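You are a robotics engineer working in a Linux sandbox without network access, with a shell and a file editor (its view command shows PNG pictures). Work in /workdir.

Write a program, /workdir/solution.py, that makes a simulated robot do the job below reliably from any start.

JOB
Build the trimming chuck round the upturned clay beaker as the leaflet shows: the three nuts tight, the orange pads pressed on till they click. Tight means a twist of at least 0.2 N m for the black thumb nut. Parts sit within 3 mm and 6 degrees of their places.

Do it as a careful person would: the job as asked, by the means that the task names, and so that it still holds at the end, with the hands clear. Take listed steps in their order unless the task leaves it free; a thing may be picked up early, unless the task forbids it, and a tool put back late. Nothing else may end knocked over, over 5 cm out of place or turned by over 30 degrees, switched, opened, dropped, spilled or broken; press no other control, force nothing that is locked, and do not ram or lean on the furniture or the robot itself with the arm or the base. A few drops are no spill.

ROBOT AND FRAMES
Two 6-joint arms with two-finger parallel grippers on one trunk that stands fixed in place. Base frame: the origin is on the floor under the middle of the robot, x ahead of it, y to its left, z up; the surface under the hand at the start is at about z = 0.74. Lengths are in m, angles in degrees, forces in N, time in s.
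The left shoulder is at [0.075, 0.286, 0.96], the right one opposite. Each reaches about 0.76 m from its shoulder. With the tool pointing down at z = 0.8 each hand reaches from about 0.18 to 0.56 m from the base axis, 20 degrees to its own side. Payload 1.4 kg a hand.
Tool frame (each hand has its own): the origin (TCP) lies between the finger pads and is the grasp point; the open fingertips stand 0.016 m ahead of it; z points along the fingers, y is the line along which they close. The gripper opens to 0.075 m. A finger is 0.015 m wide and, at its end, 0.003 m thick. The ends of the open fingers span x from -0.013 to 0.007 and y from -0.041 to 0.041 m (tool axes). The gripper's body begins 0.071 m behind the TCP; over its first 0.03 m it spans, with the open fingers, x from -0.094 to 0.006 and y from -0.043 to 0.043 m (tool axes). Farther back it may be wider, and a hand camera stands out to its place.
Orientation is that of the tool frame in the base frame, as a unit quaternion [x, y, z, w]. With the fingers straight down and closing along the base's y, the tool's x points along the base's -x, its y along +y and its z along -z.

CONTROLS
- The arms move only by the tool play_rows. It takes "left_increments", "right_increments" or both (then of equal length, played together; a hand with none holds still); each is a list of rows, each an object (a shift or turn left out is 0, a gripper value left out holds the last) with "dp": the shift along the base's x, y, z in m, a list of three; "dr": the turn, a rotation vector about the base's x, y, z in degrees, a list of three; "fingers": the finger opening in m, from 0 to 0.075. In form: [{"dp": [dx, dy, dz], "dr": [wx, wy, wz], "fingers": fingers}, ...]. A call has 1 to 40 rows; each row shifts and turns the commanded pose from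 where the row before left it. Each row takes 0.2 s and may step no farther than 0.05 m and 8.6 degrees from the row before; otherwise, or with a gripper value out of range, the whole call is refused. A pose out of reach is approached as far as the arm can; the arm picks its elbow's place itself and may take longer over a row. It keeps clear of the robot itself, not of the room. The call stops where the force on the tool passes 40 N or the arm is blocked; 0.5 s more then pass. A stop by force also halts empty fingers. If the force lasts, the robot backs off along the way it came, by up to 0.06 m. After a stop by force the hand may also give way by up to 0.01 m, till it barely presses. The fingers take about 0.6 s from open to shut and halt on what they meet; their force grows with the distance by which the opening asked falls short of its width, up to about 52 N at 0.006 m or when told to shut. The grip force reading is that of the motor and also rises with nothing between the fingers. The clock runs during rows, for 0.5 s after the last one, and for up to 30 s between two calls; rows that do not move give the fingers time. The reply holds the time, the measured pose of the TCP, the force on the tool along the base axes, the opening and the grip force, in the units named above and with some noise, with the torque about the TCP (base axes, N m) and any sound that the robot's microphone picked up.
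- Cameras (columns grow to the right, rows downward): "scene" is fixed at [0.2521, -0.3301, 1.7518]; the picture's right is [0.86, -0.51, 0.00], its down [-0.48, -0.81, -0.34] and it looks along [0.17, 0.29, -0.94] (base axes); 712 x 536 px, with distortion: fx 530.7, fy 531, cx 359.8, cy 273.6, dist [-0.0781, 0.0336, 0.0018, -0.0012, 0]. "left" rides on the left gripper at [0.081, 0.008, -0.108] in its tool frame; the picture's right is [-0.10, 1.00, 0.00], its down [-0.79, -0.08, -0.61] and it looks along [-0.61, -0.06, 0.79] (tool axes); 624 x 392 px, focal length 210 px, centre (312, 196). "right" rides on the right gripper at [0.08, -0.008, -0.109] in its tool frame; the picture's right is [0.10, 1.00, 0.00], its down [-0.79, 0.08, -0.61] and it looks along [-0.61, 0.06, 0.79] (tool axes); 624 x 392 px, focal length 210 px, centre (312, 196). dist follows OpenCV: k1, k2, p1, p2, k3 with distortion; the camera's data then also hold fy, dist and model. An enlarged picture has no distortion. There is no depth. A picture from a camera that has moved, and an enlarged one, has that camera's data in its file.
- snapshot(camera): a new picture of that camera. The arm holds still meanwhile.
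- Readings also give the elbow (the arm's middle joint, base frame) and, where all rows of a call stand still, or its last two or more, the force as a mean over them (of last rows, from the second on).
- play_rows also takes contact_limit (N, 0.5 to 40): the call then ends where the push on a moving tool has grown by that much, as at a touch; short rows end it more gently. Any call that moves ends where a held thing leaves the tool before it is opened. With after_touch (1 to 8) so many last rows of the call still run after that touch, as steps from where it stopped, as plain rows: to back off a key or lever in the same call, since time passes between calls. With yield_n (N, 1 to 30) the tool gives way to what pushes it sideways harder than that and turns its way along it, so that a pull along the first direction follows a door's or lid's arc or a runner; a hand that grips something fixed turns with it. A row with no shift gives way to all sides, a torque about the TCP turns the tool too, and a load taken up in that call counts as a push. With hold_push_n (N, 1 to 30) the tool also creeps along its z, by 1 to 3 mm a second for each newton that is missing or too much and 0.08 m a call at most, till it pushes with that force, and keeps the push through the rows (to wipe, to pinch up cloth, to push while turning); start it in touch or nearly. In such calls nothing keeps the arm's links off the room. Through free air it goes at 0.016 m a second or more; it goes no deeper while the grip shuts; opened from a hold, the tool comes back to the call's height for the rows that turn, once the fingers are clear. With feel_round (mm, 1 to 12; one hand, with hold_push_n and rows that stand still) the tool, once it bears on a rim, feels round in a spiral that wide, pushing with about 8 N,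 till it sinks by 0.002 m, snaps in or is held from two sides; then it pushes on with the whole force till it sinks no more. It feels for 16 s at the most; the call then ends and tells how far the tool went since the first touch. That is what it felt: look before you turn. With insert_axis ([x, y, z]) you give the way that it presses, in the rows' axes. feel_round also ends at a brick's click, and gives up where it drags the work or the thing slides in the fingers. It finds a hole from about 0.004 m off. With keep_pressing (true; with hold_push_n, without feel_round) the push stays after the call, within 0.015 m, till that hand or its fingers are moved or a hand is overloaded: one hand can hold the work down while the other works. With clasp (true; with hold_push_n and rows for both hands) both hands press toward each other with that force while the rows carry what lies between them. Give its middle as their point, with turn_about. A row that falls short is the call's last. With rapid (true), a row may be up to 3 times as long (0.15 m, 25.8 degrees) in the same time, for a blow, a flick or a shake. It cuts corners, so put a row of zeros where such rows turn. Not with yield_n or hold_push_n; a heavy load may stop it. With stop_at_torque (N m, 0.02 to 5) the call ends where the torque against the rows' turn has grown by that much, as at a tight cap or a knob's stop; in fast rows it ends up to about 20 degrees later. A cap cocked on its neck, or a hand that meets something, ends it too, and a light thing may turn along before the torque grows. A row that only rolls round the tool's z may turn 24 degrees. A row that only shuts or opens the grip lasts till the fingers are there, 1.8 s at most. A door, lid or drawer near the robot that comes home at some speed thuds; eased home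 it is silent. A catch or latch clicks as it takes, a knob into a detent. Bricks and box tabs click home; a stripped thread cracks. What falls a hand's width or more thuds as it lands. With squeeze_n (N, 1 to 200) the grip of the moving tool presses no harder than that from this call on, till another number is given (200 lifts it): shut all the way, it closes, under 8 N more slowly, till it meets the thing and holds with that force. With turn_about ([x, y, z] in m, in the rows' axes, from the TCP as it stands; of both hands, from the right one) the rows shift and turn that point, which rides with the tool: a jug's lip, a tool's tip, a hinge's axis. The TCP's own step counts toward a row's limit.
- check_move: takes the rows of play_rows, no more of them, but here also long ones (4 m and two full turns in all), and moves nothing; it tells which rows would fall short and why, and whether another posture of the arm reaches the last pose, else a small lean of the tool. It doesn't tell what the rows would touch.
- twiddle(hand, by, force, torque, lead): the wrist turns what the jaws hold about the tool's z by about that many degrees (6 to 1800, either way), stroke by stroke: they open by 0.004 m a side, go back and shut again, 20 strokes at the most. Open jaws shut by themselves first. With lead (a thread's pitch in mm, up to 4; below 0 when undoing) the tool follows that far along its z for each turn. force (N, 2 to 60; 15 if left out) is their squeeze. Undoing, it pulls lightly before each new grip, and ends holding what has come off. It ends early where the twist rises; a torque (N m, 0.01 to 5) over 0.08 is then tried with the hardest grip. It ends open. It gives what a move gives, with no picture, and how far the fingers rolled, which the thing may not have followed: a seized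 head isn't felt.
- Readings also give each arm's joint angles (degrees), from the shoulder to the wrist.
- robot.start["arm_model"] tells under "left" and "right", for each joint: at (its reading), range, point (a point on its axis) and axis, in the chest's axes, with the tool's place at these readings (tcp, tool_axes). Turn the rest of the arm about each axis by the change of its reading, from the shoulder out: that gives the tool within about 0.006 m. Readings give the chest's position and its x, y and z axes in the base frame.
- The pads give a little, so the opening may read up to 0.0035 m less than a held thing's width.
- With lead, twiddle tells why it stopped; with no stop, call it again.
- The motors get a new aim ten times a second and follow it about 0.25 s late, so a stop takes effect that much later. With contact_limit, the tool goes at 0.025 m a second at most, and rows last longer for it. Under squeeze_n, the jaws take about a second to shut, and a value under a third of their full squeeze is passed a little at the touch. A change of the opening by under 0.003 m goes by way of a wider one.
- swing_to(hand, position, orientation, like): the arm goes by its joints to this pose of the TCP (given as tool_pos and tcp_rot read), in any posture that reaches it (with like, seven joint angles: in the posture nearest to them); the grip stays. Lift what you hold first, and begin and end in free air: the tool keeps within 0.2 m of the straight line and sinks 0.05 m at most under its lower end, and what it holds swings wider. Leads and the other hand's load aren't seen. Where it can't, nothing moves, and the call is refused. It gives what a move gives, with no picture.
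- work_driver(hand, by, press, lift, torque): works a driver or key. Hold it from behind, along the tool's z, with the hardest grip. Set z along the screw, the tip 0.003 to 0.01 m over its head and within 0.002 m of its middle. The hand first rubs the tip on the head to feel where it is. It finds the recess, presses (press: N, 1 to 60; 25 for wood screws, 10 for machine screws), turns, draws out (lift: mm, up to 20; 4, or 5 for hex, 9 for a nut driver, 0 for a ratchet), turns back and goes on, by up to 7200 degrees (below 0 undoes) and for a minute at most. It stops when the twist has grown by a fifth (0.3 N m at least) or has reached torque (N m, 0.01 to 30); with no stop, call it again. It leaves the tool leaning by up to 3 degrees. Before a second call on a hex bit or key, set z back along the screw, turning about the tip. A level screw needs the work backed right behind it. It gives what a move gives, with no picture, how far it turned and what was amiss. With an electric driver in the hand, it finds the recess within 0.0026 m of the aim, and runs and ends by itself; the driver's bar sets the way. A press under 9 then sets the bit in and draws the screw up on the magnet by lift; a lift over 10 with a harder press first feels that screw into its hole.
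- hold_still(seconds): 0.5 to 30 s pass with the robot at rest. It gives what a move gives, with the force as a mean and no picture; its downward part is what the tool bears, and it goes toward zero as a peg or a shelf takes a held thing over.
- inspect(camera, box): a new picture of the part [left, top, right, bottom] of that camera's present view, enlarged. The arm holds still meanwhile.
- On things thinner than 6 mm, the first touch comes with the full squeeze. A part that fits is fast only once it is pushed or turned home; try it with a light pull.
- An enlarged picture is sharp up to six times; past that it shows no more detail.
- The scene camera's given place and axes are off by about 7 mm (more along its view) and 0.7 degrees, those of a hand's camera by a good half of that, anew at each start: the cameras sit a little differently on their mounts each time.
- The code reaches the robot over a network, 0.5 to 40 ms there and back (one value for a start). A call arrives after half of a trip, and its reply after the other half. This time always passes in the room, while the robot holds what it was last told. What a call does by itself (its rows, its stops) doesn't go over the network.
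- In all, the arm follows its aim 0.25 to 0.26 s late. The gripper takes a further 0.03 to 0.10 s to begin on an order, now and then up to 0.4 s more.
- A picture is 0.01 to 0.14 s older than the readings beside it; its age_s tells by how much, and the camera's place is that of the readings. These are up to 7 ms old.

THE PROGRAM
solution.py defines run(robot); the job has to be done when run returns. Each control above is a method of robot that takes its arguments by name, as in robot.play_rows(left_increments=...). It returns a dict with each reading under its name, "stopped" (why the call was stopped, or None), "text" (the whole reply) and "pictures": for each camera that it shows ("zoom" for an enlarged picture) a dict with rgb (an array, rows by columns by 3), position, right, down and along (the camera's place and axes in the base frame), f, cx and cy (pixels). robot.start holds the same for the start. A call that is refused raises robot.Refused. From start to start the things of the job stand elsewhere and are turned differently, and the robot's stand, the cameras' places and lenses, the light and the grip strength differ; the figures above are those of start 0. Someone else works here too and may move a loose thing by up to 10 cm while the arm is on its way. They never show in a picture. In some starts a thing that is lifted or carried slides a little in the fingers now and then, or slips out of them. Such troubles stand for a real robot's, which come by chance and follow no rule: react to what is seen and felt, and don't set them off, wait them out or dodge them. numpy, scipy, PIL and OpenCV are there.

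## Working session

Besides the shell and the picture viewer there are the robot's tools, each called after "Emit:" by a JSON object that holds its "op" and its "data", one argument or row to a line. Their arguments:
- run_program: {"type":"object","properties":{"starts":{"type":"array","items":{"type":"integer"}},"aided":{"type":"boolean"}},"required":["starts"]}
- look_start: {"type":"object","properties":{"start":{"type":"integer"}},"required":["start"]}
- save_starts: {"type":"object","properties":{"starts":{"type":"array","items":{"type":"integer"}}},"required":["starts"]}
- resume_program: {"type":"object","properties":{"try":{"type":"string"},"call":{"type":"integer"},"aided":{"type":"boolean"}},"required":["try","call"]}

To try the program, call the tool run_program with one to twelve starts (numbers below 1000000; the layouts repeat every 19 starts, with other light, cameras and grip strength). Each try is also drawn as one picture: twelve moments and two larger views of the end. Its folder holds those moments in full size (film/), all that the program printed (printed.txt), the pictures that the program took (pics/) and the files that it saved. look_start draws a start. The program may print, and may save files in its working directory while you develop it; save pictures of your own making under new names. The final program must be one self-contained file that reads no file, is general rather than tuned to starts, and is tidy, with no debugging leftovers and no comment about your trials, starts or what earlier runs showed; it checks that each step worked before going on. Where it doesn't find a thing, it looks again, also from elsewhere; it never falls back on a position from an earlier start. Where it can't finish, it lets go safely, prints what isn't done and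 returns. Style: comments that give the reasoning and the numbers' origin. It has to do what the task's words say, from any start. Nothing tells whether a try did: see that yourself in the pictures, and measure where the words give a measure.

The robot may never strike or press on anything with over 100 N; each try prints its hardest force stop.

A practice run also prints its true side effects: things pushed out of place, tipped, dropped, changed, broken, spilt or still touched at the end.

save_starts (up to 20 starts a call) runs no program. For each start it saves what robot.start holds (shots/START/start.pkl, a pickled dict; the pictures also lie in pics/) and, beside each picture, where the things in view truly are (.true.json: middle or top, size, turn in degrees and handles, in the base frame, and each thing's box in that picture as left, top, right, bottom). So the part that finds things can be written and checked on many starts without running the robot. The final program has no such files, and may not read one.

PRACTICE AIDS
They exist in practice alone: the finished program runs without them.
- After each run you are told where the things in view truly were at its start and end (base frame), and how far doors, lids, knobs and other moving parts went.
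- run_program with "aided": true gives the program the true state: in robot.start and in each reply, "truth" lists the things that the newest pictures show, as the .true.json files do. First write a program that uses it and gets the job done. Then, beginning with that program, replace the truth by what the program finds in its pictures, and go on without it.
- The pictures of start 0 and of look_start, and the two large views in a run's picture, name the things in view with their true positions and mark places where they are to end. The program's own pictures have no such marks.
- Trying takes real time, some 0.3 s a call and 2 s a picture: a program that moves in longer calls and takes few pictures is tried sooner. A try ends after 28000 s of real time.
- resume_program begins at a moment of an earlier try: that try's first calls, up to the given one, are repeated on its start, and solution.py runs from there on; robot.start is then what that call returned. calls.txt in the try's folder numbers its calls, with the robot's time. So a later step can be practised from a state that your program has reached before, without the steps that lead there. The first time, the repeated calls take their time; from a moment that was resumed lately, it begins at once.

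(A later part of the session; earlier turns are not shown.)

```bash
cd /workdir; cat src/80_job.py
```

```text
# ---------------------------------------------------------------- the chuck

# The leaflet's steps 2 to 9, in its order. For each kind of part: what guides it, the middle of
# the mouth (stud's tip, hole, ...) on that guide, the heights over the plate's face of that mouth
# and of the part's underside when it is home, and how far from the plate's middle it then stands.
SOCKET_CIRCLE = STUD_CIRCLE - SLIDER_SPAN
STEPS = {
    "slider": ("plate", (STUD_CIRCLE, 0, STUD_HEIGHT), STUD_HEIGHT, 0.0, SOCKET_CIRCLE),
    "nut": ("plate", (STUD_CIRCLE, 0, STUD_HEIGHT), STUD_HEIGHT, SLIDER_BAR, STUD_CIRCLE),
    "pin": ("plate", (0, 0, 0), 0.0, -PIN_HOLE, 0.0),
    "cone": ("pin", (0, 0, 46 * MM), 46 * MM - PIN_HOLE, 0.0, 0.0),
    "beaker": ("plate", (0, 0, 0), 46 * MM - PIN_HOLE, 0.0, 0.0),
    "rod": ("slider", (0, 0, SOCKET_MOUTH), SOCKET_MOUTH, SOCKET_FLOOR, SOCKET_CIRCLE),
    "pad": ("rod", (0, 0, 72 * MM), SOCKET_FLOOR + 72 * MM, SOCKET_FLOOR + ROD_COLLAR, SOCKET_CIRCLE),
    "spinner": ("beaker", (0, 0, 105 * MM), 105 * MM, 105 * MM, 0.0),
}
PLAY = doubt(0.7, 1)        # how much a fitted part can shift and rock in its seat
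THREAD_PITCH = 1 * MM
TIGHT = 0.45                # N m; twice what is asked leaves room for error in the reading
TRIES = 6                   # at any one step, before giving up


class Seat:
    """One place in the chuck and the part that sits there."""

    def __init__(self, kind, slot, plate, below):
        self.kind, self.slot, self.plate, self.below = kind, slot, plate, below
        self.thing, self.done, self.clicked = None, False, False
        self.point, mouth, self.level, radius = STEPS[kind][1:]
        self.depth = mouth - self.level
        self.ghost = Thing(kind, plate.pose @ SLOTS[slot] @ frame((radius, 0, self.level)))
        # A nut only drops as far as the start of its thread, some 7 mm short of home.
        self.home = 9 * MM if kind == "nut" else 2.3 * MM

    def __str__(self):
        return self.kind + (f" {self.slot + 1}" if KIT[self.kind] > 1 else "")

    @property
    def guide(self):
        return self.below.thing if self.below else self.plate

    @property
    def mouth(self):
        """The frame of the mouth, upright, where the guide was last seen."""
        pose = self.guide.pose if self.below else self.plate.pose @ SLOTS[self.slot]
        x, y, _ = carry(pose, self.point)
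        if self.kind == "spinner":  # midway, it is true both to the beaker and to the plate
            x, y = (np.array([x, y]) + self.plate.place[:2]) / 2
        return upright(x, y, PLATE_FACE + self.level + self.depth, heading(pose))

    @property
    def goal(self):
        return self.mouth @ frame((-SLIDER_SPAN if self.kind == "slider" else 0, 0, -self.depth))

    def offset(self, pose):
        """How far a part at that pose is to the side of the mouth's axis, and above home."""
        hole = pose @ frame((SLIDER_SPAN if self.kind == "slider" else 0, 0, 0))
        return apart(hole, self.mouth), pose[2, 3] - self.goal[2, 3]

    def on_rails(self, height):
        return self.kind == "slider" and height < 2 * RAIL_HEIGHT

    def holds(self, pose, doubtful=0.0):
        """Whether a part at that pose, give or take what is doubtful of it, is home.

        The limits leave some margin on the 3 mm and 6 degrees that are allowed. A pad that has
        clicked can only be where its rod is, and would take the rod along if it were lifted.
        """
        aside, above = np.array(self.offset(pose)) - max(doubtful, 6 * MM * self.clicked)
        true = tilt(pose) < (10 if doubtful or self.clicked else 4.5) * DEG
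        return true and aside < (1.6 if self.kind == "spinner" else 2.8) * MM and above < self.home


class RackHole(Seat):
    """A hole in the rack, as the seat for a rod that has to be put back."""

    kind, guide, depth, home, clicked = "rod", None, RACK_DEPTH, 8 * MM, False

    def __init__(self, rack, hole):
        self.guide, self.hole = rack, hole

    def __str__(self):
        return "rod for the rack"

    @property
    def mouth(self):
        return upright(*(self.guide.pose @ self.hole)[:2, 3], TABLE + self.hole[2, 3] + RACK_DEPTH)


class Job(Hands):
    """Builds the chuck seat by seat, and takes stock afresh whenever something goes wrong."""

    def __init__(self, robot):
        super().__init__(robot)
        self.seats = []
        # A fit that breaks down numerically is a mishap like any other.
        self.mishaps = Trouble, robot.Refused, ValueError, cv2.error

    def lay_out(self):
        self.anchor()
        for kind, (guide, *_) in STEPS.items():
            below = [seat for seat in self.seats if seat.kind == guide] or [None]
            self.seats += [Seat(kind, slot, self.plate, below[slot % len(below)]) for slot in range(KIT[kind])]
        self.survey()
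        self.ghosts = [seat.ghost for seat in self.seats]

    def look_ahead(self):
        """Fetch now, while the plate is still low, what the growing chuck would put out of reach."""
        order = list(STEPS)
        for kind in order:
            later = [ghost for ghost in self.ghosts if order.index(ghost.kind) <= order.index(kind)]
            gone = [thing for earlier in order[:order.index(kind)] for thing in self.loose(earlier)]
            for thing in self.loose(kind):
                on_table = thing.place[2] < TABLE + 2 * MM and not thing.fallen
                if on_table and not self.takeable(thing, *gone, extra=later):
                    self.free_up(thing, later)

    def next_seat(self):
        """The open seat of the earliest step; the farthest first, lest near parts bar the way."""
        waiting = [seat for seat in self.seats if not seat.done]
        return max((seat for seat in waiting if seat.kind == waiting[0].kind), default=None,
                   key=lambda seat: min(arm.bearing(seat.mouth[:3, 3])[1] for arm in self.arms))

    def fill(self, seat):
        """Put a part into a seat, unless one is there already."""
        things = self.loose(seat.kind)
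        if not things:
            raise Trouble(f"no loose {seat.kind} is to be seen")
        thing = next((thing for thing in things if seat.holds(thing.pose)), None)
        if thing is None:
            move = self.fetch(things, seat.goal, seat.depth + 15 * MM)
            thing = move.thing
            self.insert(move.arm, seat, move.placed)
        elif seat.kind == "pad" and not seat.clicked:
            move = self.plan(thing, seat.goal, 15 * MM)
            self.grasp(move)
            self.click(move.arm, seat, move.taken)
            self.let_go(move.arm)
        seat.thing, thing.fitted, thing.spread = thing, True, PLAY

    def insert(self, arm, seat, azimuth):
        """Put the held part into its seat, let go, and see that it sits there."""
        thing, guide, arm.heard_click = arm.held, seat.guide, False
        self.travel(arm, self.holding(arm, seat.goal, azimuth, seat.depth + 15 * MM))
        centre = seat.mouth[:3, 3]
        lowest = self.holding(arm, seat.goal, azimuth)
        self.make_room(arm, [lowest])
        cameras = arm, self.take_post(arm, centre, lowest)
        self.look([self.plate if guide.fitted else guide], centre, 0.1, *cameras)
        self.check_hold(arm, cameras[1])

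        def see():
            if guide.spread is not None:
                guide.spread = PLAY
            wanted = [thing] if guide.fitted else [thing, guide]
            if not self.look(wanted, centre, max(thing.shape.reach, 25 * MM), *cameras):
                self.check_hold(arm, cameras[1])
            print("   at", np.round(np.array(seat.offset(thing.pose)) / MM, 1), round(tilt(thing.pose) / DEG, 1), "lag", np.round(arm.lag[:3] / MM, 1))  # DEV
            return seat.offset(thing.pose)

        rim = seat.depth
        for stir in np.linspace(2.5, 5, 8) * MM:
            for _ in range(3):
                arm.glide(self.holding(arm, seat.goal, azimuth, rim + 3 * MM))
                if see()[0] < 1.0 * MM:
                    break
            self.work_in(arm, seat, azimuth, stir)
            arm.grip_spread = arm.grip_spread + doubt(1, 1)     # a push may shift it in the grip
            aside, above = see()
            if above < seat.home or (seat.kind == "pad" and arm.heard_click):
                break
            rim = RAIL_HEIGHT if seat.on_rails(above) else seat.depth
        else:
            raise Trouble(f"the {seat} will not go in")
        # No snug fit centres the beaker and the spinner, so that is done by eye.
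        for enough in np.array([0.7, 0.8, 1.0, 1.2, 1.4]) * MM if seat.kind in ("beaker", "spinner") else ():
            if aside > enough:
                arm.glide(self.holding(arm, seat.goal, azimuth, 2.5 * MM))
                self.lower(arm, seat.goal, azimuth, -0.5 * MM)
                aside, _ = see()
        if seat.kind == "pad":
            self.click(arm, seat, azimuth)
        self.let_go(arm)
        self.find_again(thing, 10 * MM, *cameras)
        print("   final", seat, np.round(np.array(seat.offset(thing.pose)) / MM, 1), round(tilt(thing.pose) / DEG, 1))  # DEV
        if not seat.holds(thing.pose):
            raise Trouble(f"the {seat} does not sit right")

    def set_down(self, arm, pose, azimuth):
        """A rod only stands in the rack, where it has to be worked in like any other seat."""
        thing = arm.held
        if thing.kind != "rod" or azimuth is None:
            return super().set_down(arm, pose, azimuth)
        rack = self.loose("rack")[0]
        seat = RackHole(rack, min(RACK_HOLES, key=lambda hole: apart(rack.pose @ hole, pose)))
        self.insert(arm, seat, azimuth)
        thing.pose, thing.spread = seat.goal, STANDING

    def work_in(self, arm, seat, azimuth, stir):
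        """Lower the part; where it catches on a rim, stir it under a light push and go on."""
        goal, caught = seat.goal, np.inf
        for _ in range(4):
            height = self.lower(arm, goal, azimuth, (-3.5 if seat.depth else -0.5) * MM, leg=3 * MM)
            print("   lowered", round(height / MM, 1), np.round(arm.lag[:3] / MM, 1))  # DEV
            if height < seat.home or height > caught - 1.5 * MM or not seat.depth:
                return
            caught, poses = height, []
            for share in np.r_[np.linspace(0.25, 1, 26), 0]:    # two and a half widening rounds
                way = share * stir * np.array([np.cos(21 * share), np.sin(21 * share), 0])
                if seat.on_rails(height):   # its stud holds one end, so it is swung about that
                    pivot = frame((SLIDER_SPAN, 0, 0))
                    poses.append(goal @ pivot @ upright(0, 0, 0, 1.6 * way[0] / SLIDER_SPAN) @ inverse(pivot))
                else:
                    poses.append(shifted(goal, way))
            arm.reach_for([self.holding(arm, pose, azimuth, height - 3 * MM) for pose in poses])

    def click(self, arm, seat, azimuth):
        """Press a pad on until it has been heard to click; 14 mm of lag is about 20 N."""
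        for give in np.array([5, 8, 11, 14]) * MM:
            self.lower(arm, seat.goal, azimuth, -20 * MM, leg=3 * MM, give=give)
            print("   press", np.round(arm.lag[:3] / MM, 1), arm.force, arm.heard_click)  # DEV
            seat.clicked = arm.heard_click
            if seat.clicked:
                return
        raise Trouble(f"the {seat} did not click")

    # ------------------------------------------------------------ nuts

    def strokes(self, nut):
        """The arm, pitch and run of azimuths (falling: clockwise) that turn a nut the most."""
        sunk = [nut.place[0], nut.place[1], PLATE_FACE + SLIDER_BAR]
        relief, best = self.relief(nut), (0, None)
        tables = [self.costs("nut", place, relief, spare=RELEASE, slack=4 * MM) for place in (nut.place, sunk)]
        for arm, table in zip(self.arms, np.maximum(*tables)):
            ahead = round(arm.bearing(nut.place)[0] / TURN_STEP)
            turns = np.arange(ahead + 17, ahead - 18, -1)   # wider strokes would miss the axis
            for pitch, costs in zip(PITCHES, table):
                costs = costs[turns % len(AZIMUTHS)]
                runs, count = ndimage.label(np.isfinite(costs))
                for run in (runs == i + 1 for i in range(count)):
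                    worth = (run.sum() - 1) / (4 + costs[run].mean())
                    if worth > best[0]:
                        best = worth, (arm, pitch, turns[run] * TURN_STEP)
        if best[1] is None:
            raise Trouble("no hand can turn the nut")
        return best[1]

    def tighten(self, seat):
        """Run a nut down its stud, turning the leaning hand about the stud's axis, and seat it."""
        nut = seat.thing
        arm, pitch, azimuths = self.strokes(nut)
        print("strokes", arm.side, round(pitch / DEG), np.round(azimuths[[0, -1]] / DEG))  # DEV
        self.last_move = Move(0, nut, arm, pitch, azimuths[0], azimuths[-1], PLAIN, seat.goal)
        span = azimuths[0] - azimuths[-1]
        azimuths = np.linspace(azimuths[0], azimuths[-1], int(span / (8 * DEG)) + 2)
        frictions = []      # the torque read at the end of free strokes is the joints' own

        def grip(azimuth, height):
            return grip_pose("nut", raised(seat.goal, height), azimuth, pitch)

        def stroke(height):
            """Turn once through the azimuths; whether the nut came tight."""
            friction, twists = np.clip(np.median(frictions or [0]), 0, 0.3), []
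            azimuth = azimuths[0]
            while azimuth > azimuths[-1]:
                if twists and twists[-1] > 0.15:    # it bears: go on in small steps
                    azimuth -= 5 * DEG
                    arm.reach_for([grip(azimuth, height)] * 2)
                elif arm.reach_for([grip(a, height - THREAD_PITCH * (azimuths[0] - a) / (2 * np.pi))
                                    for a in azimuths[azimuths < azimuth]], stop_at_torque=0.3):
                    frictions.append(arm.torque[2])
                    return False
                else:
                    azimuth += min(wrap(azimuth_of(arm.pose) - azimuth), 0) - 5 * DEG
                    arm.reach_for([grip(azimuth, height)] * 2)
                twists.append(arm.torque[2] - friction)
                print("      twist", round(azimuth / DEG), round(twists[-1], 2), np.round(arm.lag[5] / DEG, 1))  # DEV
                if twists[-1] >= TIGHT:
                    break
            arm.play([arm.reading] * 2)
            # A weak grip slides round the nut before the full twist is reached.
            return twists[-1] >= TIGHT or sum(twist > 0.3 for twist in twists) >= 5

        self.straddle(arm, nut, azimuths[-1], pitch, spare=RELEASE)
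        self.make_room(arm, [grip(azimuth, 0) for azimuth in azimuths])
        for count in range(int(12 * 2 * np.pi / span)):     # six or seven turns are due
            back = [azimuth for azimuth in azimuths[::-1] if wrap(azimuth - azimuth_of(arm.pose)) > 0]
            arm.follow([grip(azimuth, seat.offset(nut.pose)[1]) for azimuth in [*back, azimuths[0]]])
            nut.spread = doubt((0.4, 0.4, 1), 0.7)
            if count % 3 == 0:
                self.find_again(nut, 15 * MM, arm)
            arm.set_fingers(0.0)
            if abs(arm.opening - GRIPS["nut"][0] * MM) > 4.5 * MM:
                raise Trouble("the fingers missed the nut")
            # A push of 3 N starts the thread; after that the hand only follows its lead.
            height = seat.offset(nut.pose)[1]
            tight = stroke(height - 1.5 * MM * (height > 4.5 * MM))
            print("   stroke", count, round(height / MM, 1), tight, arm.torque, np.round(arm.lag / [MM, MM, MM, DEG, DEG, DEG], 1))  # DEV
            arm.set_fingers(open_for("nut", RELEASE))
            if tight:
                break
            nut.pose = raised(nut.pose, -THREAD_PITCH * span / (2 * np.pi))
        else:
            raise Trouble(f"{seat} does not come tight")
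        self.rise_from(arm, nut)
        self.find_again(nut, 15 * MM, arm)
        print("   tight at", np.round(np.array(seat.offset(nut.pose)) / MM, 1))  # DEV
        if seat.offset(nut.pose)[1] > 2.5 * MM:
            raise Trouble(f"{seat} binds before it is down")

    # ------------------------------------------------------------ the whole

    def still_holds(self, arm):
        """Feel whether the part is still between the fingers; if not, note where it fell."""
        thing = arm.held
        if thing:
            arm.set_fingers(0.0)
            if arm.opening < (GRIPS[thing.kind][0] - 5) * MM:
                self.things.remove(thing)
                self.dropped.append(thing)
                thing.pose, arm.held = arm.pose @ arm.grip, None
        return arm.held is not None

    def free_hands(self):
        """After a mishap: put down what is still held, open the fingers and lift them clear."""
        for arm in self.arms:
            if not self.still_holds(arm):
                arm.set_fingers(min(arm.opening + 2 * RELEASE, WIDE_OPEN), squeeze_n=200)
            clear = pulled_in(arm, [raised(arm.pose, 35 * MM)], 4 * MM)[0]     # past the deepest seat
            if clear[2, 3] < 1.0:
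                arm.reach_for(between(arm.pose, clear, 6 * MM))
            if arm.held:
                with contextlib.suppress(Trouble):
                    self.put_aside(arm)
            if self.still_holds(arm):   # there is no better place for it than straight down
                pose = arm.pose @ arm.grip
                with contextlib.suppress(Trouble):
                    self.lower(arm, pose, None, TABLE - pose[2, 3] - 5 * MM)
                self.dropped.append(arm.held)
                self.let_go(arm)

    def inspect(self):
        """With the hands clear, see that every part that shows is still in its place.

        From up here the cameras are good to some 3 mm only, so this is no measure of the fit
        (that was taken from close by) but tells if anything has been knocked since.
        """
        for arm in self.arms:
            self.face(arm, 20 * DEG)
        for seat in self.seats:
            thing = seat.thing
            thing.spread = PLAY
            pictures = [self.eyes.shoot(arm, thing.middle, thing.shape.reach + 30 * MM)
                        for arm in (*self.arms, None)]
            share = self.eyes.study(pictures, [thing])[thing]
            print("   inspect", seat, share, np.round(np.array(seat.offset(thing.pose)) / MM, 1), round(tilt(thing.pose) / DEG, 1))  # DEV
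            if share is not None and (share < GONE or not seat.holds(thing.pose, 3 * MM)):
                if seat.kind == "spinner":  # nothing rests on it, so it can be put on again
                    seat.thing, seat.done, thing.fitted = None, False, False
                raise Trouble(f"the {seat} has not stayed in its place")

    def build(self):
        """Work through the leaflet; after any mishap, free the hands and take stock afresh."""
        failures, stale = collections.Counter(), False
        while True:
            step, self.last_move = "taking stock", None
            try:
                if stale:
                    self.free_hands()
                    self.survey()
                step = "clearing the way"
                if failures[step] < 3:      # it is only a precaution
                    self.look_ahead()
                while seat := self.next_seat():
                    step = str(seat)
                    self.check_table()
                    if seat.thing is None:
                        self.fill(seat)
                    if seat.kind == "nut":
                        self.tighten(seat)
                    seat.done, self.last_move = True, None
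                    self.shunned[:] = 0
                step = "the last look"
                return self.inspect()
            except self.mishaps as trouble:
                print(f"!! {step}: {trouble}")  # DEV
                if not isinstance(trouble, Trouble): traceback.print_exc(file=sys.stdout)  # DEV
                failures[step] += 1
                if failures[step] == TRIES:
                    raise Trouble(f"{step}: {trouble}") from trouble
                if self.last_move:
                    self.shun(self.last_move)
                stale = True


def run(robot):
    job = Job(robot)
    try:
        job.lay_out()
        job.build()
    except job.mishaps as trouble:
        with contextlib.suppress(*job.mishaps):
            job.free_hands()
            for arm in job.arms:
                job.face(arm, None)
        undone = [str(seat) for seat in job.seats if not seat.done] or ["the check of the whole chuck"]
        print(f"Gave up at {trouble}. Not done: {', '.join(undone) if job.seats else 'everything'}.")
    else:
        print("The chuck is built: the nuts are tight and the pads have clicked.")
```

```bash
cd /workdir; cat src/10_geom.py src/20_fit.py
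```

```text
import collections
import contextlib
import functools
import itertools
import re

import cv2
import numpy as np
from scipy import ndimage
from scipy.linalg import block_diag
from scipy.spatial import ConvexHull
from scipy.spatial.transform import Rotation

MM = 0.001
DEG = np.pi / 180
UP = np.array([0.0, 0.0, 1.0])


# ---------------------------------------------------------------- poses

def rot(vector):
    """Rotation matrix of a rotation vector."""
    return cv2.Rodrigues(np.asarray(vector, float))[0]


def rotvec(matrix):
    return Rotation.from_matrix(matrix).as_rotvec()


def frame(position=(0, 0, 0), axes=None):
    pose = np.eye(4)
    pose[:3, 3] = position
    if axes is not None:
        pose[:3, :3] = axes
    return pose


def upright(x, y, z, yaw=0.0):
    return frame((x, y, z), rot(UP * yaw))


def inverse(pose):
    axes = pose[:3, :3].T
    return frame(-axes @ pose[:3, 3], axes)


def carry(pose, points):
    return np.asarray(points) @ pose[:3, :3].T + pose[:3, 3]


def nudged(pose, step):
    """The pose shifted by step[:3] and turned about its own origin by step[3:]."""
    return frame(pose[:3, 3] + step[:3], rot(step[3:]) @ pose[:3, :3])


def shifted(pose, shift):
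    return frame(pose[:3, 3] + shift, pose[:3, :3])


def raised(pose, height):
    return shifted(pose, UP * height)


def gap(pose, base):
    """The step that nudges base into pose."""
    return np.r_[pose[:3, 3] - base[:3, 3], rotvec(pose[:3, :3] @ base[:3, :3].T)]


def heading(pose):
    return np.arctan2(pose[1, 0], pose[0, 0])


def tilt(pose):
    return np.arccos(np.clip(pose[2, 2], -1, 1))


def wrap(angle):
    return (angle + np.pi) % (2 * np.pi) - np.pi


def norm(vector):
    return np.linalg.norm(vector, axis=-1)


def unit(vector):
    return vector / np.maximum(norm(vector), 1e-12)[..., None]


def apart(a, b):
    """Level distance between two poses."""
    return norm(a[:2, 3] - b[:2, 3])


# ---------------------------------------------------------------- shapes

class Convex:
    """A convex solid, kept as the planes that bound it."""

    def __init__(self, points):
        self.points = np.asarray(points, float)
        self.planes = np.unique(ConvexHull(self.points).equations.round(7), axis=0)
        self.middle = (self.points.min(0) + self.points.max(0)) / 2
        self.reach = norm(self.points - self.middle).max()

    def distance(self, points):
        """Distance of points from the solid (a little short beside its edges)."""
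        return (points @ self.planes[:, :3].T + self.planes[:, 3]).max(-1)

    def hides(self, points, eye, grow):
        """Whether the solid, grown by that much, lies between each point and the eye."""
        start = points @ self.planes[:, :3].T + self.planes[:, 3] - grow
        rate = (eye - points) @ self.planes[:, :3].T
        rate = np.where(np.abs(rate) < 1e-12, 1e-12, rate)
        cross = -start / rate
        enter = np.where(rate < 0, cross, 0).max(1)
        leave = np.where(rate > 0, cross, 1).min(1)
        return enter < leave


def corners(xs, ys, zs):
    return np.array(list(itertools.product(xs, ys, zs)), float)


def ring(radius, height, count):
    angle = np.arange(count) * 2 * np.pi / count
    return np.c_[radius * np.cos(angle), radius * np.sin(angle), np.full(count, height)]


class Shape:
    """A part as its visible edges and the convex solids that it is made of.

    The builders take millimetres and an optional place within the part.
    """

    def __init__(self):
        self.circles, self.flanks, self.lines, self.solids = [], [], [], []

    def turned(self, profile, rims, at=np.eye(4)):
        """A body of revolution from (radius, height) pairs; rims index its sharp ones."""
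        profile = np.array(profile, float) * MM
        self.circles += [(at, *profile[i]) for i in rims]
        for low, high in zip(profile, profile[1:]):
            if high[1] > low[1]:
                self.solids.append(Convex(carry(at, np.r_[ring(*low, 24), ring(*high, 24)])))
            if high[1] - low[1] > 2.4 * MM:
                self.flanks.append((at, *low, *high))
        return self

    def hole(self, radius, height, at=np.eye(4)):
        self.circles.append((at, radius * MM, height * MM))
        return self

    def block(self, xs, ys, zs, at=np.eye(4)):
        points = corners(xs, ys, zs) * MM
        self.solids.append(Convex(carry(at, points)))
        for a, b in itertools.combinations(points, 2):
            if np.count_nonzero(a - b) == 1:
                self.lines.append(carry(at, [a, b]))
        return self

    def bounds(self):
        points = np.concatenate([solid.points for solid in self.solids])
        return points.min(0), points.max(0)

    @property
    def height(self):
        return self.bounds[1][2]

    @property
    def middle(self):
        return sum(self.bounds) / 2

    @property
    def reach(self):
        return (self.bounds[1] - self.bounds[0]).max() * 0.6

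    def edges(self, eye, step):
        """Points a step apart on every edge and outline seen from eye, and their tangents."""
        points, tangents = [], []
        for at, radius, height in self.circles:
            circle = ring(radius, height, int(np.clip(2 * np.pi * radius / step, 16, 700)))
            points.append(carry(at, circle))
            tangents.append(np.cross(UP, circle) / radius @ at[:3, :3].T)
        lines = list(self.lines)
        for at, r0, z0, r1, z1 in self.flanks:
            # The outline of a cone is where its normal is square to the line of sight.
            x, y, z = carry(inverse(at), eye)
            cosine = (r0 + (z - z0) * (r1 - r0) / (z1 - z0)) / max(np.hypot(x, y), 1e-9)
            if abs(cosine) < 0.98:
                for angle in np.arctan2(y, x) + np.array([-1, 1]) * np.arccos(cosine):
                    c, s = np.cos(angle), np.sin(angle)
                    lines.append(carry(at, [[r0 * c, r0 * s, z0], [r1 * c, r1 * s, z1]]))
        for a, b in lines:
            count = int(np.clip(norm(b - a) / step, 1, 200))
            points.append(a + np.outer((np.arange(count) + 0.5) / count, b - a))
            tangents.append(np.tile(unit(b - a), (count, 1)))
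        return np.concatenate(points), np.concatenate(tangents)


def hidden(points, eye, blockers):
    """Which points are covered; blockers are (solids, pose, margin)."""
    covered = np.zeros(len(points), bool)
    for solids, pose, grow in blockers:
        back = inverse(pose)
        local, source = carry(back, points), carry(back, eye)
        rays = unit(local - source)
        for solid in solids:
            near = norm(np.cross(rays, solid.middle - source)) < solid.reach + 2 * abs(grow)
            near &= ~covered
            if near.any():
                covered[near] = solid.hides(local[near], source, grow)
    return covered


# ---------------------------------------------------------------- fitting shapes to pictures

class Picture:
    """An enlarged (hence undistorted) picture and the camera pose that came with it."""

    def __init__(self, data):
        self.rgb = np.ascontiguousarray(data["rgb"])
        self.f = float(data["f"])
        self.centre = np.array([data["cx"], data["cy"]]) - 0.5  # pixel indices, not corners
        u, _, vt = np.linalg.svd(np.array([data["right"], data["down"], data["along"]]).T)
        self.given = frame(data["position"], u @ vt)
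        self.size = np.array(self.rgb.shape[1::-1])
        # The root lifts edges between dark things (nut, fingers) nearer to those of light ones.
        self.tone = cv2.GaussianBlur(16 * np.sqrt(self.rgb.astype(np.float32) + 8), (0, 0), 0.8)

    def grain(self):
        """Which way edges run; doubled angles count alike from either side and cancel clutter."""
        dx, dy = (cv2.Sobel(self.tone, cv2.CV_32F, *d, scale=1 / 8) for d in ((1, 0), (0, 1)))
        xx, xy, yy = (dx * dx).sum(2), (dx * dy).sum(2), (dy * dy).sum(2)
        grain = np.dstack([xx - yy, 2 * xy]) / (xx + yy + (2 * Sighting.FAINT) ** 2)[..., None]
        return 2 * cv2.GaussianBlur(grain, (0, 0), 2)   # an edge two pixels off still counts

    def project(self, camera, points):
        local = carry(inverse(camera), points)
        depth = np.maximum(local[..., 2], 1e-3)
        return local[..., :2] / depth[..., None] * self.f + self.centre, depth

    def rays(self, camera, pixels):
        flat = (np.asarray(pixels, float) - self.centre) / self.f
        return np.concatenate([flat, np.ones_like(flat[..., :1])], -1) @ camera[:3, :3].T

    def ground(self, camera, pixels, height):
        """Where the rays through pixels meet the level plane at that height."""
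        rays = self.rays(camera, pixels)
        return camera[:3, 3] + rays * ((height - camera[2, 3]) / rays[..., 2])[..., None]

    def inside(self, pixels, border=3):
        return ((pixels >= border) & (pixels < self.size - border)).all(-1)

    def steps(self, pixels, normals, reach):
        """Strength of the colour step at each whole offset up to reach along the normals."""
        offsets = np.arange(-reach - 1, reach + 2)
        line = pixels[:, None] + offsets[None, :, None] * normals[:, None]
        along = normals[:, None, ::-1] * [1, -1]
        colour = sum(cv2.remap(self.tone, (line + k * along).astype(np.float32), None,
                               cv2.INTER_LINEAR, borderMode=cv2.BORDER_REPLICATE)
                     for k in (-1.5, 0, 1.5)) / 3
        return norm(colour[:, 2:] - colour[:, :-2]) / 2


class Unknown:
    """A pose to be fitted: its first guess within its parent, and the doubt (covariance) of that."""

    def __init__(self, guess, doubt=None, parent=None):
        self.local = self.guess = guess
        self.doubt = self.spread = doubt
        self.parent = parent

    @property
    def pose(self):
        return self.parent.pose @ self.local if self.parent else self.local

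    def chain(self):
        """This pose and those it rides on, as far as they are free to change."""
        return ([] if self.doubt is None else [self]) + (self.parent.chain() if self.parent else [])


def doubt(shift, turn):
    """Covariance of a pose from its likely error in millimetres and degrees."""
    error = np.r_[np.broadcast_to(shift, 3) * MM, np.broadcast_to(turn, 3) * DEG]
    return np.diag(error ** 2 + 1e-12)


class Sighting:
    """One shape in one picture: ties the pose of a camera to the pose of a thing."""

    FAINT = 2.2  # colour step per pixel that the grain of a picture seldom reaches

    def __init__(self, picture, camera, shape, thing, blockers=lambda: ()):
        self.picture, self.camera, self.shape, self.thing = picture, camera, shape, thing
        self.blockers = blockers
        self.count, self.matched = 0, 0

    def trace(self, spacing=4.0):
        """Lay out the edge points that should be visible at the present poses."""
        picture, camera, pose = self.picture, self.camera.pose, self.thing.pose
        eye = camera[:3, 3]
        step = spacing * norm(pose[:3, 3] - eye) / picture.f
        local, tangents = self.shape.edges(carry(inverse(pose), eye), step)
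        points = carry(pose, local)
        pixels, depth = picture.project(camera, points)
        ahead = picture.project(camera, points + 1e-4 * tangents @ pose[:3, :3].T)[0]
        keep = picture.inside(pixels) & (depth > 0.075)    # any nearer, small flaws of a shape loom large
        blockers = [(self.shape.solids, pose, -0.05 * MM), *self.blockers()]
        keep[keep] = ~hidden(points[keep], eye, blockers)
        self.local, self.pixels = local[keep], pixels[keep]
        self.normals = unit(ahead - pixels)[keep][:, ::-1] * [1, -1]
        self.count = len(self.local)

    def search(self, reach):
        """Note every colour step within reach of each edge point."""
        self.trace()
        self.matched = 0
        if self.count:
            steps = self.picture.steps(self.pixels, self.normals, reach + 1)
            before, here, after = steps[:, :-2], steps[:, 1:-1], steps[:, 2:]
            peak = (here >= before) & (here > after) & (here > self.FAINT)
            bend = np.minimum(before - 2 * here + after, -1e-6)
            self.offsets = np.arange(-reach, reach + 1) + np.clip((before - after) / bend / 2, -1, 1)
            self.worth = peak * here ** 2 / (here ** 2 + (2 * self.FAINT) ** 2)

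    def moved(self):
        """How far each point has gone along its normal since it was traced."""
        pixels = self.picture.project(self.camera.pose, carry(self.thing.pose, self.local))[0]
        return ((pixels - self.pixels) * self.normals).sum(1)

    def blur(self):
        """The likely error (pixels) of the worst placed point."""
        unknowns = list(dict.fromkeys(self.thing.chain() + self.camera.chain()))
        slopes = self.slopes(unknowns)
        return np.sqrt(((slopes @ block_diag(*(u.spread for u in unknowns))) * slopes).sum(1).max())

    def misses(self, width):
        """Each point's distance (pixels) from its likeliest step, and the trust in that pairing."""
        miss = self.offsets - self.moved()[:, None]
        trust = self.worth / (1 + (miss / width) ** 2) ** 2
        best = np.arange(self.count), trust.argmax(1)
        return miss[best], trust[best]

    def slopes(self, unknowns):
        """How far each point moves along its normal as each of the unknowns is nudged."""
        camera = self.camera.pose
        points = carry(self.thing.pose, self.local)
        local = carry(inverse(camera), points)
        radial = (self.normals * local[:, :2]).sum(1) / local[:, 2]
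        pull = np.c_[self.normals, -radial] * (self.picture.f / local[:, 2:]) @ camera[:3, :3].T
        slopes = np.zeros((self.count, len(unknowns), 6))
        for sign, end in ((1, self.thing), (-1, self.camera)):
            for link in end.chain():
                axes = link.parent.pose[:3, :3] if link.parent else np.eye(3)
                lever = np.cross(points - link.pose[:3, 3], pull)
                slopes[:, unknowns.index(link)] += sign * np.c_[pull @ axes, lever @ axes]
        return slopes.reshape(self.count, -1)

    @property
    def share(self):
        return self.matched / max(self.count, 1)


def solve(sightings, pairing):
    """One Gauss-Newton step for all poses; pairing gives a sighting's misses and their weights."""
    unknowns = list(dict.fromkeys(u for s in sightings for u in s.thing.chain() + s.camera.chain()))
    normal = block_diag(*(np.linalg.inv(u.doubt) for u in unknowns))
    force = normal @ np.concatenate([gap(u.guess, u.local) for u in unknowns])
    for sighting in (s for s in sightings if s.count):
        miss, weight = pairing(sighting)
        slopes = sighting.slopes(unknowns)
        normal += slopes.T @ (slopes * weight[:, None])
        force += slopes.T @ (weight * miss)
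    scale = np.outer(*[np.diag(normal) ** -0.5] * 2)
    spread = np.linalg.inv(normal * scale) * scale
    step = spread @ force
    for i, unknown in enumerate(unknowns):
        own = slice(6 * i, 6 * i + 6)
        unknown.local, unknown.spread = nudged(unknown.local, step[own]), spread[own, own]


def adjust(sightings, widths=(6, 3, 1.5, 1.0)):
    """Fit all poses at once: robust least squares on the edges, from coarse to fine."""
    def pairing(sighting):
        miss, trust = sighting.misses(width)
        sighting.matched = int(((np.abs(miss) < 1.5) & (trust > 0.02)).sum())
        # Neighbouring points share their errors, so some ten count as one.
        return miss, trust / (10 * (0.4 * width) ** 2)

    for width in widths:
        for sighting in sightings:
            sighting.search(int(2.5 * width + 2))
        for _ in range(4):
            solve(sightings, pairing)


def align(sightings):
    """Bring each shape roughly onto its picture, searching as far as its doubt calls for."""
    def pairing(sighting):
        wanted = shifts.get(sighting)
        if wanted is None:
            return np.zeros(sighting.count), np.zeros(sighting.count)
        return sighting.normals @ wanted - sighting.moved(), np.full(sighting.count, 0.3 / sighting.count)

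    shifts = {}
    for sighting in sightings:
        sighting.trace(spacing=6.0)
        if sighting.count >= 8:
            shift, score = best_shift(sighting, int(min(3 * sighting.blur() + 6, 200)))
            if score > 0.25:
                shifts[sighting] = shift
    for _ in range(2):
        solve(sightings, pairing)


def best_shift(sighting, reach):
    """The picture shift (pixels) that lays a shape best on edges running its way, and how well."""
    sighting.trace(spacing=6.0)
    if sighting.count < 8:
        return np.zeros(2), 0.0
    normals = sighting.normals
    field = np.pad(sighting.picture.grain, ((reach, reach), (reach, reach), (0, 0)))
    wanted = np.c_[normals[:, 0] ** 2 - normals[:, 1] ** 2, 2 * normals.prod(1)].astype(np.float32)
    score = np.zeros((2 * reach + 1, 2 * reach + 1), np.float32)
    for (x, y), way in zip(sighting.pixels.round().astype(int), wanted):
        score += field[y:y + 2 * reach + 1, x:x + 2 * reach + 1] @ way
    y, x = np.unravel_index(score.argmax(), score.shape)
    return np.array([x, y]) - reach, float(score.max()) / sighting.count
```

```bash
cd /workdir; cat src/30_parts.py src/40_arm.py
```

```text
# ---------------------------------------------------------------- the parts and the hand
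# Sizes are the kit's own, in millimetres, taken from enlarged pictures of each part.
# A part's origin is the middle of its underside; the slider's lies under its socket,
# with x running to its stud hole. The plate's origin is the middle of its face.

TABLE = 0.74
PLATE_FACE = TABLE + 36 * MM
STUD_CIRCLE = 92.6 * MM
STUD_HEIGHT = 24 * MM
RAIL_HEIGHT = 4 * MM
SLIDER_SPAN = 42.4 * MM     # from the socket to the stud hole
SLIDER_BAR = 11.8 * MM
SOCKET_MOUTH = 22 * MM
SOCKET_FLOOR = 4 * MM
PIN_HOLE = 14 * MM          # depth of the plate's centre hole
RACK_HOLES = [frame((x * MM, 0, 5 * MM)) for x in (-66, -22, 22, 66)]
RACK_DEPTH = 20 * MM
ROD_COLLAR = 59 * MM        # top of the collar, on which the pad comes to rest
SLOTS = [upright(0, 0, 0, k * 120 * DEG) for k in range(3)]


def plate_shape():
    shape = Shape().turned([(112, -15.5), (112, 0)], [0, 1]).hole(6.6, 0)
    for slot in SLOTS:
        for side in (-1, 1):
            shape.block((62.7, 106.9), (12.5 * side, 16.5 * side), (0, 4), slot)
        shape.turned([(2.9, 0), (2.9, 23), (1.9, 24)], [2], slot @ frame((STUD_CIRCLE, 0, 0)))
    return shape


def rack_shape():
    shape = Shape().block((-82, 82), (-20, 20), (0, 25))
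    for hole in RACK_HOLES:
        shape.hole(4.4, 20, hole)
    return shape


SHAPES = {
    "plate": plate_shape(),
    "slider": Shape().turned([(10.6, 0), (10.6, 20.7), (9.1, 22.2)], [0, 1, 2]).hole(5.2, 22.2)
                     .block((9.2, 56.2), (-11.9, 11.9), (0, 11.6))
                     .hole(3.6, 11.6, frame((SLIDER_SPAN, 0, 0))),
    "nut": Shape().turned([(7, 0), (7, 3), (13.3, 3), (13.6, 4), (13.6, 13), (13, 14)], [2, 5]).hole(3.4, 14),
    "pin": Shape().turned([(5, 0), (6, 1), (6, 45), (5, 46)], [1, 2, 3]),
    "cone": Shape().turned([(29.6, 0), (29.6, 10), (21.1, 24)], [0, 2]).hole(6.3, 24),
    "beaker": Shape().turned([(35.7, 0), (26.6, 103), (26.1, 105)], [0, 2]),
    "rod": Shape().turned([(3, 0), (4, 1), (4, 55), (7.5, 55), (7.5, 59), (4, 59), (4, 71), (3, 72)],
                          [1, 3, 4, 6, 7]),
    "pad": Shape().turned([(17, 0), (19, 2), (19, 16), (17, 18)], [0, 1, 2, 3]),
    "spinner": Shape().turned([(21, 0), (21, 5), (10, 7.5), (10, 18), (8.5, 19.4)], [0, 1, 2, 4]),
    "rack": rack_shape(),
}

# How each part is held: width between the fingers, height of the fingertips over its
# underside (mm), and squeeze (N). The tips stay above whatever the part is set into or
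# between; the damp clay gets a light grip.
GRIPS = {
    "slider": (21.2, 13.5, 200), "nut": (27.0, 3.5, 200), "pin": (12.0, 29.0, 200),
    "cone": (59.2, 3.0, 200), "beaker": (58.0, 72.0, 40), "rod": (8.0, 60.5, 200),
    "pad": (38.0, 4.0, 200), "spinner": (20.0, 9.0, 200),
}
# Close by the beaker the fingers need more room, so there these parts may also be held less
# deeply: so many millimetres higher, and so many nearer to the fingertips.
PLAIN = (0, 0)
SHALLOW_GRIPS = {"rod": [(3, 0)], "pad": [(6.5, 0), (6.5, 4), (6.5, 7)]}
# The slender parts topple if they drop: their radius at the foot (mm), and how steeply (degrees)
# they then lie, the rod on its collar.
FALLEN = {"pin": (6, 0), "rod": (4, 3.7)}
WIDE_OPEN = 0.075
RELEASE = 4 * MM    # how far each finger stands off a part that has been let go
PAD_MIDDLE = np.array([-1.5, 0, 7]) * MM    # tool frame: the middle of the fingers' narrow ends
FINGER_ENDS = np.array([[6.5, 0, 16], [-5, 0, 16]]) * MM
# A finger's sections from its tip back: tool z, far edge's x, thickness.
FINGER = [(16, -5, 2.6), (-13, -27, 7.7), (-46, -58, 21), (-59, -94, 25), (-73, -94, 25)]


def finger_outline():
    """The edges of the open fingers that the hand's own camera sees against the room."""
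    shape = Shape()
    inner = [(-5, 0, 14), (-8.7, 0, 10), (-16.1, 0, 2), (-21.6, 0, -6), (-26.3, 0, -14)]
    outer = [(6, 2.5, 14), (6, 3.4, 10), (6, 7.7, -14), (6, 21, -46)]
    for side in (-1, 1):
        for edge in ([(4, 0, 14)] + inner, outer):
            points = (np.array(edge) * MM + [0, WIDE_OPEN / 2, 0]) * [1, side, 1]
            shape.lines += list(zip(points, points[1:]))
    return shape


@functools.lru_cache(None)
def hand_solids(opening_mm, side):
    """Fingers, gripper body, wrist, camera and camera stalk, in the tool frame."""
    pieces = [[(x, sign * (opening_mm / 2 + y), z) for z, far, thick in ends
               for x in (6.5, far) for y in (0, thick)]
              for sign in (-1, 1) for ends in zip(FINGER, FINGER[1:])]
    across = 9 if side == "left" else -9
    cube = corners((-13, 13), (-13, 13), (-13, 13)) @ rot([0, -37.7 * DEG, 0]).T
    pieces += [corners((-94, 6), (-46, 46), (-97, -71)),
               np.r_[ring(31, -95, 8), ring(36, -135, 8), ring(36, -205, 8)] + [-44, 0, 0],
               cube + [91.5, across, -124],
               corners((-15, 85), (0, across), (-133, -121))]
    return [Convex(np.array(piece) * MM) for piece in pieces]


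def skin(solids, step):
    """Points about a step apart on the solids' surfaces."""
    found = []
    for solid in solids:
        for corner in solid.points[ConvexHull(solid.points).simplices]:
            n = int(norm(corner - np.roll(corner, 1, 0)).max() / step * 1.5) + 1
            i, j = np.tril_indices(n + 1)
            found.append(np.c_[n - i, j, i - j] / n @ corner)
    points = np.concatenate(found)
    cells = (points / step).round() @ [1, 1e3, 1e6]
    thinned = points[np.unique(cells, return_index=True)[1]]
    return np.concatenate([thinned] + [s.points for s in solids if len(s.points) <= 16])


@functools.lru_cache(None)
def hand_skin(opening_mm, side):
    solids = hand_solids(opening_mm, side)
    return np.r_[skin([solids[0], solids[4]], 4 * MM), skin(solids, 11 * MM)]


@functools.lru_cache(None)
def part_skin(kind, step):
    return skin(SHAPES[kind].solids, step)


class Thing:
    """A part, where it is believed to be, and how sure that is."""

    def __init__(self, kind, pose, spread=None):
        self.kind, self.pose, self.spread = kind, pose, spread
        self.shape = SHAPES[kind]
        self.fitted = False     # built into the chuck
        self.watched = False    # the scene camera has seen it where it is believed to be

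    @property
    def place(self):
        return self.pose[:3, 3]

    @property
    def middle(self):
        return carry(self.pose, self.shape.middle)

    @property
    def fallen(self):
        return tilt(self.pose) > 60 * DEG


def tool_axes(azimuth, pitch, roll=0.0):
    """Fingers pointing down, leant by pitch toward azimuth, then rolled about themselves."""
    return rot(UP * azimuth) @ rot([0, -pitch, 0]) @ np.diag([-1.0, 1, -1]) @ rot(UP * roll)


def open_for(kind, spare=7 * MM):
    """The opening that leaves that much on each side of a part."""
    return min(GRIPS[kind][0] * MM + 2 * spare, WIDE_OPEN)


def azimuth_of(tool):
    return np.arctan2(-tool[..., 0, 1], tool[..., 1, 1])


def grip_pose(kind, pose, azimuth, pitch, depth=PLAIN):
    """The tool pose that holds an upright part, plainly with its axis through the middle of the pads."""
    if tilt(pose) > 60 * DEG:
        return fallen_grip(kind, pose, azimuth, pitch)
    axes = tool_axes(azimuth, pitch)
    position = pose[:3, 3] - axes @ PAD_MIDDLE - depth[1] * MM * rot(UP * azimuth)[:, 0]
    position[2] = pose[2, 3] + (GRIPS[kind][1] + depth[0]) * MM - (FINGER_ENDS @ axes[2]).min()
    return frame(position, axes)


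def fallen_grip(kind, pose, azimuth, pitch):
    """The same for a part that lies: it is held by its top end, with the fingers in line with it."""
    axis = pose[:3, 2]
    ahead = np.arctan2(axis[1], axis[0])
    axes = tool_axes(ahead + np.pi * (np.cos(azimuth - ahead) < 0), pitch)
    ends = np.r_[FINGER_ENDS, np.array([[6.5, 0, 4], [-14, 0, 4]]) * MM] @ axes.T
    position = pose[:3, 3] + axis * (GRIPS[kind][1] * MM - (ends @ axis).min())
    position[2] = pose[2, 3] + (1.7 - FALLEN[kind][0]) * MM - ends[:, 2].min()    # just off the table
    return frame(position, axes)


def rake_pose(thing, angle, slope):
    """Where a slider lies on its side to draw a part toward angle with the top face of its bar.

    The bar slopes down to just over the table, or over the part's flange.
    """
    width, tips, _ = GRIPS[thing.kind]
    way = rot(UP * angle)[:, 0]
    along = rot(way * slope) @ np.cross(way, UP)
    axes = np.c_[along, np.cross(way, along), way]
    low = tips if tips < 15 else 3      # a tall part is pushed at its foot
    height = low + 12 * abs(np.cos(slope)) + 2 * np.sin(slope)
    end = UP * height - way * width / 2 + along * [1, 1, 0] * 14 * abs(np.cos(slope)) ** 0.5
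    return frame(thing.place + end * MM - axes @ [54 * MM, 0, SLIDER_BAR], axes)


# ---------------------------------------------------------------- the arms

class Trouble(Exception):
    """A step did not work out; the text says how."""


class Linkage:
    """Closed-form kinematics of one arm, from the lengths in the robot's own arm model."""

    def __init__(self, model, chest):
        used = [0, 1, 3, 4, 5, 6]   # the model's third joint does not exist on this arm
        points = np.array(model["point"])[used] + chest
        axes = unit(np.array(model["axis"])[used])
        self.limits = np.array(model["range"])[used] * DEG
        self.base = points[0] * [1, 1, 0]
        out = unit((points[3] - self.base) * [1, 1, 0])
        tool = frame(np.array(model["tcp"]) + chest, np.array(model["tool_axes"]).T)
        wrist = points[4] + axes[4] * ((points[5] - points[4]) @ axes[4])
        self.wrist = carry(inverse(tool), wrist)
        self.shoulder = np.array([(points[1] - self.base) @ out, points[1][2]])
        self.links = norm(np.diff([*points[1:4], wrist], axis=0))
        # The readings of the model's own pose fix the zero and the sense of every joint.
        across = np.cross(UP, out)
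        self.sense = np.sign([axes[0] @ UP, *(axes[1:4] @ across), axes[4] @ out,
                              axes[5] @ tool[:3, 2]])
        self.zero = 0.0
        self.zero = np.array(model["at"])[used] * DEG - self.solve(tool)[0]

    def solve(self, poses):
        """Joint angles for tool poses, with the joints' points and axes and the spare reach."""
        z, y = poses[..., :3, 2], poses[..., :3, 1]
        wrist = poses[..., :3, :3] @ self.wrist + poses[..., :3, 3]
        out = unit((wrist - self.base) * [1, 1, 0])
        across = np.cross(UP, out)

        def dot(a, b):
            return (a * b).sum(-1)

        def in_plane(angle):
            return np.sin(angle)[..., None] * out + np.cos(angle)[..., None] * UP

        last = unit(z - dot(z, across)[..., None] * across)
        shoulder = self.base + self.shoulder[0] * out + self.shoulder[1] * UP
        fourth = wrist - self.links[2] * last
        line = fourth - shoulder
        upper, fore, span = self.links[0], self.links[1], norm(line)
        bend = np.arccos(np.clip((span ** 2 - upper ** 2 - fore ** 2) / (2 * upper * fore), -1, 1))
        lift = (np.arctan2(dot(line, out), line[..., 2])
                - np.arctan2(fore * np.sin(bend), upper + fore * np.cos(bend)))
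        dip = np.pi - np.arctan2(dot(last, out), -last[..., 2])
        swivel = np.cross(last, across)
        side = np.cross(swivel, z)
        angles = np.stack([np.arctan2(out[..., 1], out[..., 0]), lift, bend, dip - lift - bend,
                           np.arcsin(dot(z, across)),
                           np.arctan2(dot(np.cross(side, y), z), dot(side, y))], -1)
        points = [self.base + 0 * out, shoulder, shoulder + upper * in_plane(lift), fourth, wrist, wrist]
        axes = [UP + 0 * out, across, across, across, swivel, z]
        return (angles * self.sense + self.zero, np.stack(points, -2), np.stack(axes, -2),
                upper + fore - span)

    def limb(self, poses):
        """The arm's middle line, from the shoulder to the motor that stands out from the wrist."""
        _, points, axes, _ = self.solve(poses)
        return np.concatenate([points[..., 1:5, :], points[..., 4:5, :] + 0.075 * axes[..., 4:5, :]], -2)

    def room(self, poses):
        """How far inside the workspace poses lie (m); a degree of a joint counts as 2 mm."""
        angles, _, _, spare = self.solve(poses)
        inside = np.minimum(angles - self.limits[:, 0], self.limits[:, 1] - angles)
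        inside[..., 2] = self.limits[2, 1] - angles[..., 2]    # a straight elbow is in spare
        return np.minimum(spare, inside.min(-1) / DEG * 2 * MM)


class Arm:
    """One arm: its commands, and a Kalman filter on where its tool truly is.

    The tool's true pose differs from the reading by a shift and turn of the whole arm, an
    offset in each joint, sag in the three pitch joints, and a rest that changes with posture.
    """

    REST = doubt(1.2, 0.35)

    def __init__(self, robot, side):
        self.robot, self.side = robot, side
        start = robot.start
        self.linkage = Linkage(start["arm_model"][side], np.array(start["chest position"]))
        self.error = np.zeros(21)
        # Sized by the stated errors: a centimetre for the whole, degrees in the wrist.
        self.covariance = block_diag(
            doubt((12, 12, 4), (0.3, 0.3, 0.7)),
            np.diag((np.array([0.7, 0.7, 1, 2, 2, 2, 1.5, 2, 6]) * DEG) ** 2), self.REST)
        self.angles = None
        self.take(start)
        self.command = self.reading
        self.given_mount = inverse(self.reading) @ Picture(start["pictures"][side]).given
        self.mount = self.given_mount
        self.held = self.grip = self.grip_spread = None
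        self.heard_click = self.calibrated = False

    def take(self, reply):
        side = self.side
        self.opening = reply[side + "_gripper_width"]
        self.force = np.array(reply[side + "_ft_force"])
        self.torque = np.array(reply[side + "_ft_torque"])
        self.note(frame(reply[side + "_tool_pos"],
                        Rotation.from_quat(reply[side + "_tcp_rot"]).as_matrix()))

    def note(self, reading):
        """Take in a new reading; the more the joints moved, the less the old rest says."""
        angles = self.linkage.solve(reading)[0]
        if self.angles is not None:
            kept = np.r_[np.ones(15), np.full(6, np.exp(-norm(angles - self.angles) / (25 * DEG)))]
            self.error *= kept
            self.covariance *= np.outer(kept, kept)
            self.covariance[15:, 15:] += self.REST * (1 - kept[-1] ** 2)
        self.reading, self.angles = reading, angles

    def effect(self, reading):
        """How each entry of the error nudges the tool at that reading (or those readings)."""
        angles, points, axes, _ = self.linkage.solve(reading)
        tip = reading[..., None, :3, 3]
        joints = np.concatenate([np.cross(axes, tip - points), axes], -1)
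        whole = np.eye(6) + np.zeros_like(joints)
        whole[..., 3:, :3] = np.cross(np.eye(3), tip - points[..., 1:2, :])
        weight = (points[..., 4:5, :] + tip) / 2
        levers = (np.cross(UP, weight - points[..., 1:4, :]) * axes[..., 1:2, :]).sum(-1)
        kept = np.exp(-norm(angles - self.angles) / (25 * DEG))[..., None, None]
        rows = [whole, joints, joints[..., 1:4, :] * levers[..., None], kept * np.eye(6)]
        return np.concatenate(rows, -2).swapaxes(-1, -2)

    @property
    def pose(self):
        return nudged(self.reading, self.effect(self.reading) @ self.error)

    @property
    def spread(self):
        effect = self.effect(self.reading)
        return effect @ self.covariance @ effect.T

    def learn(self, tool):
        """Fold a fit of the tool's pose, begun from pose and spread, into the filter."""
        gain = self.covariance @ self.effect(self.reading).T @ np.linalg.inv(tool.doubt)
        self.error += gain @ gap(tool.local, tool.guess)
        self.covariance -= gain @ (tool.doubt - tool.spread) @ gain.T
        self.covariance[15:, 15:] += doubt(0.1, 0.03)   # readings are steady to 0.1 mm

    def as_read(self, pose):
        """The reading at which the tool will truly be at that pose."""
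        reading = pose
        for _ in range(2):
            reading = nudged(pose, -self.effect(reading) @ self.error)
        return reading

    def roughly_as_read(self, poses):
        """The same for many poses at once, good enough to judge their reach."""
        poses = np.array(poses)
        step = self.effect(poses) @ self.error
        turn = Rotation.from_rotvec(-step[..., 3:].reshape(-1, 3)).as_matrix()
        poses[..., :3, 3] -= step[..., :3]
        poses[..., :3, :3] = turn.reshape(*poses.shape[:-2], 3, 3) @ poses[..., :3, :3]
        return poses

    def room(self, poses):
        return self.linkage.room(self.roughly_as_read(poses))

    def solids(self, opening=None):
        return hand_solids(round((self.opening if opening is None else opening) / MM), self.side)

    def skin(self, opening=None):
        opening = self.opening if opening is None else opening
        return hand_skin(2 * round(opening / MM / 2), self.side)

    def bearing(self, place):
        """Direction and distance of a place from the arm's base."""
        way = np.asarray(place)[..., :2] - self.linkage.base[:2]
        return np.arctan2(way[..., 1], way[..., 0]), norm(way)

    def play(self, commands, fingers=None, **options):
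        """Send command poses (as read), one a row; whether the arm went through them all."""
        rows, last = [], self.command
        for command in commands:
            step = gap(command, last)
            parts = int(max(norm(step[:3]) / 0.049, norm(step[3:]) / (8.5 * DEG))) + 1
            row = {"dp": (step[:3] / parts).tolist(), "dr": (step[3:] / DEG / parts).tolist()}
            if fingers is not None:
                row["fingers"] = float(np.clip(fingers, 0, WIDE_OPEN))
            rows += [row] * parts
            last = command
        for first in range(0, len(rows), 40):
            reply = self.robot.play_rows(**{self.side + "_increments": rows[first:first + 40]},
                                         **options)
            self.take(reply)
            self.heard_click |= bool(re.search("heard.*(snap|click)", reply["text"]))
            for l in reply["text"].split("\n"):  # DEV
                if l and not l.startswith(("left_", "right_", "chest", "time_s", "truth")) and "joints allow" not in l and "snap" not in l and "torque" not in l: print("!! note", l[:200])  # DEV
            if reply["stopped"] or "out of reach" in reply["text"]:
                # The controller has dropped the rest and goes on from where the tool got to.
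                self.command = self.reading
                return False
        self.command = last
        return True

    def reach_for(self, poses, fingers=None, **options):
        """Go through true poses; a last row of rest lets the arm catch up."""
        commands = [self.as_read(pose) for pose in poses]
        return self.play(commands + commands[-1:], fingers, **options)

    def follow(self, poses, fingers=None):
        """The same through free air, where the reading also tells what is truly commanded.

        Part of the lag is friction, which turns with the motion, so only a share is believed;
        least in height, where the lag has to tell a touch.
        """
        if not self.reach_for(poses, fingers):
            raise Trouble(f"the {self.side} arm was stopped on its way")
        self.command = nudged(self.command, self.lag * [0.4, 0.4, 0.15, 0.4, 0.4, 0.4])

    def glide(self, pose, step=6 * MM, fingers=None):
        """A short straight move."""
        self.follow(between(self.pose, pose, step), fingers)

    @property
    def lag(self):
        return gap(self.reading, self.command)

    def set_fingers(self, opening, **options):
        self.play([self.command] * 2, opening, **options)


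def between(start, end, step, turn=6 * DEG):
    """Poses along the straight way, the end included."""
    way = gap(end, start)
    count = int(max(norm(way[:3]) / step, norm(way[3:]) / turn)) + 1
    return [nudged(start, way * (i + 1) / count) for i in range(count)]
```

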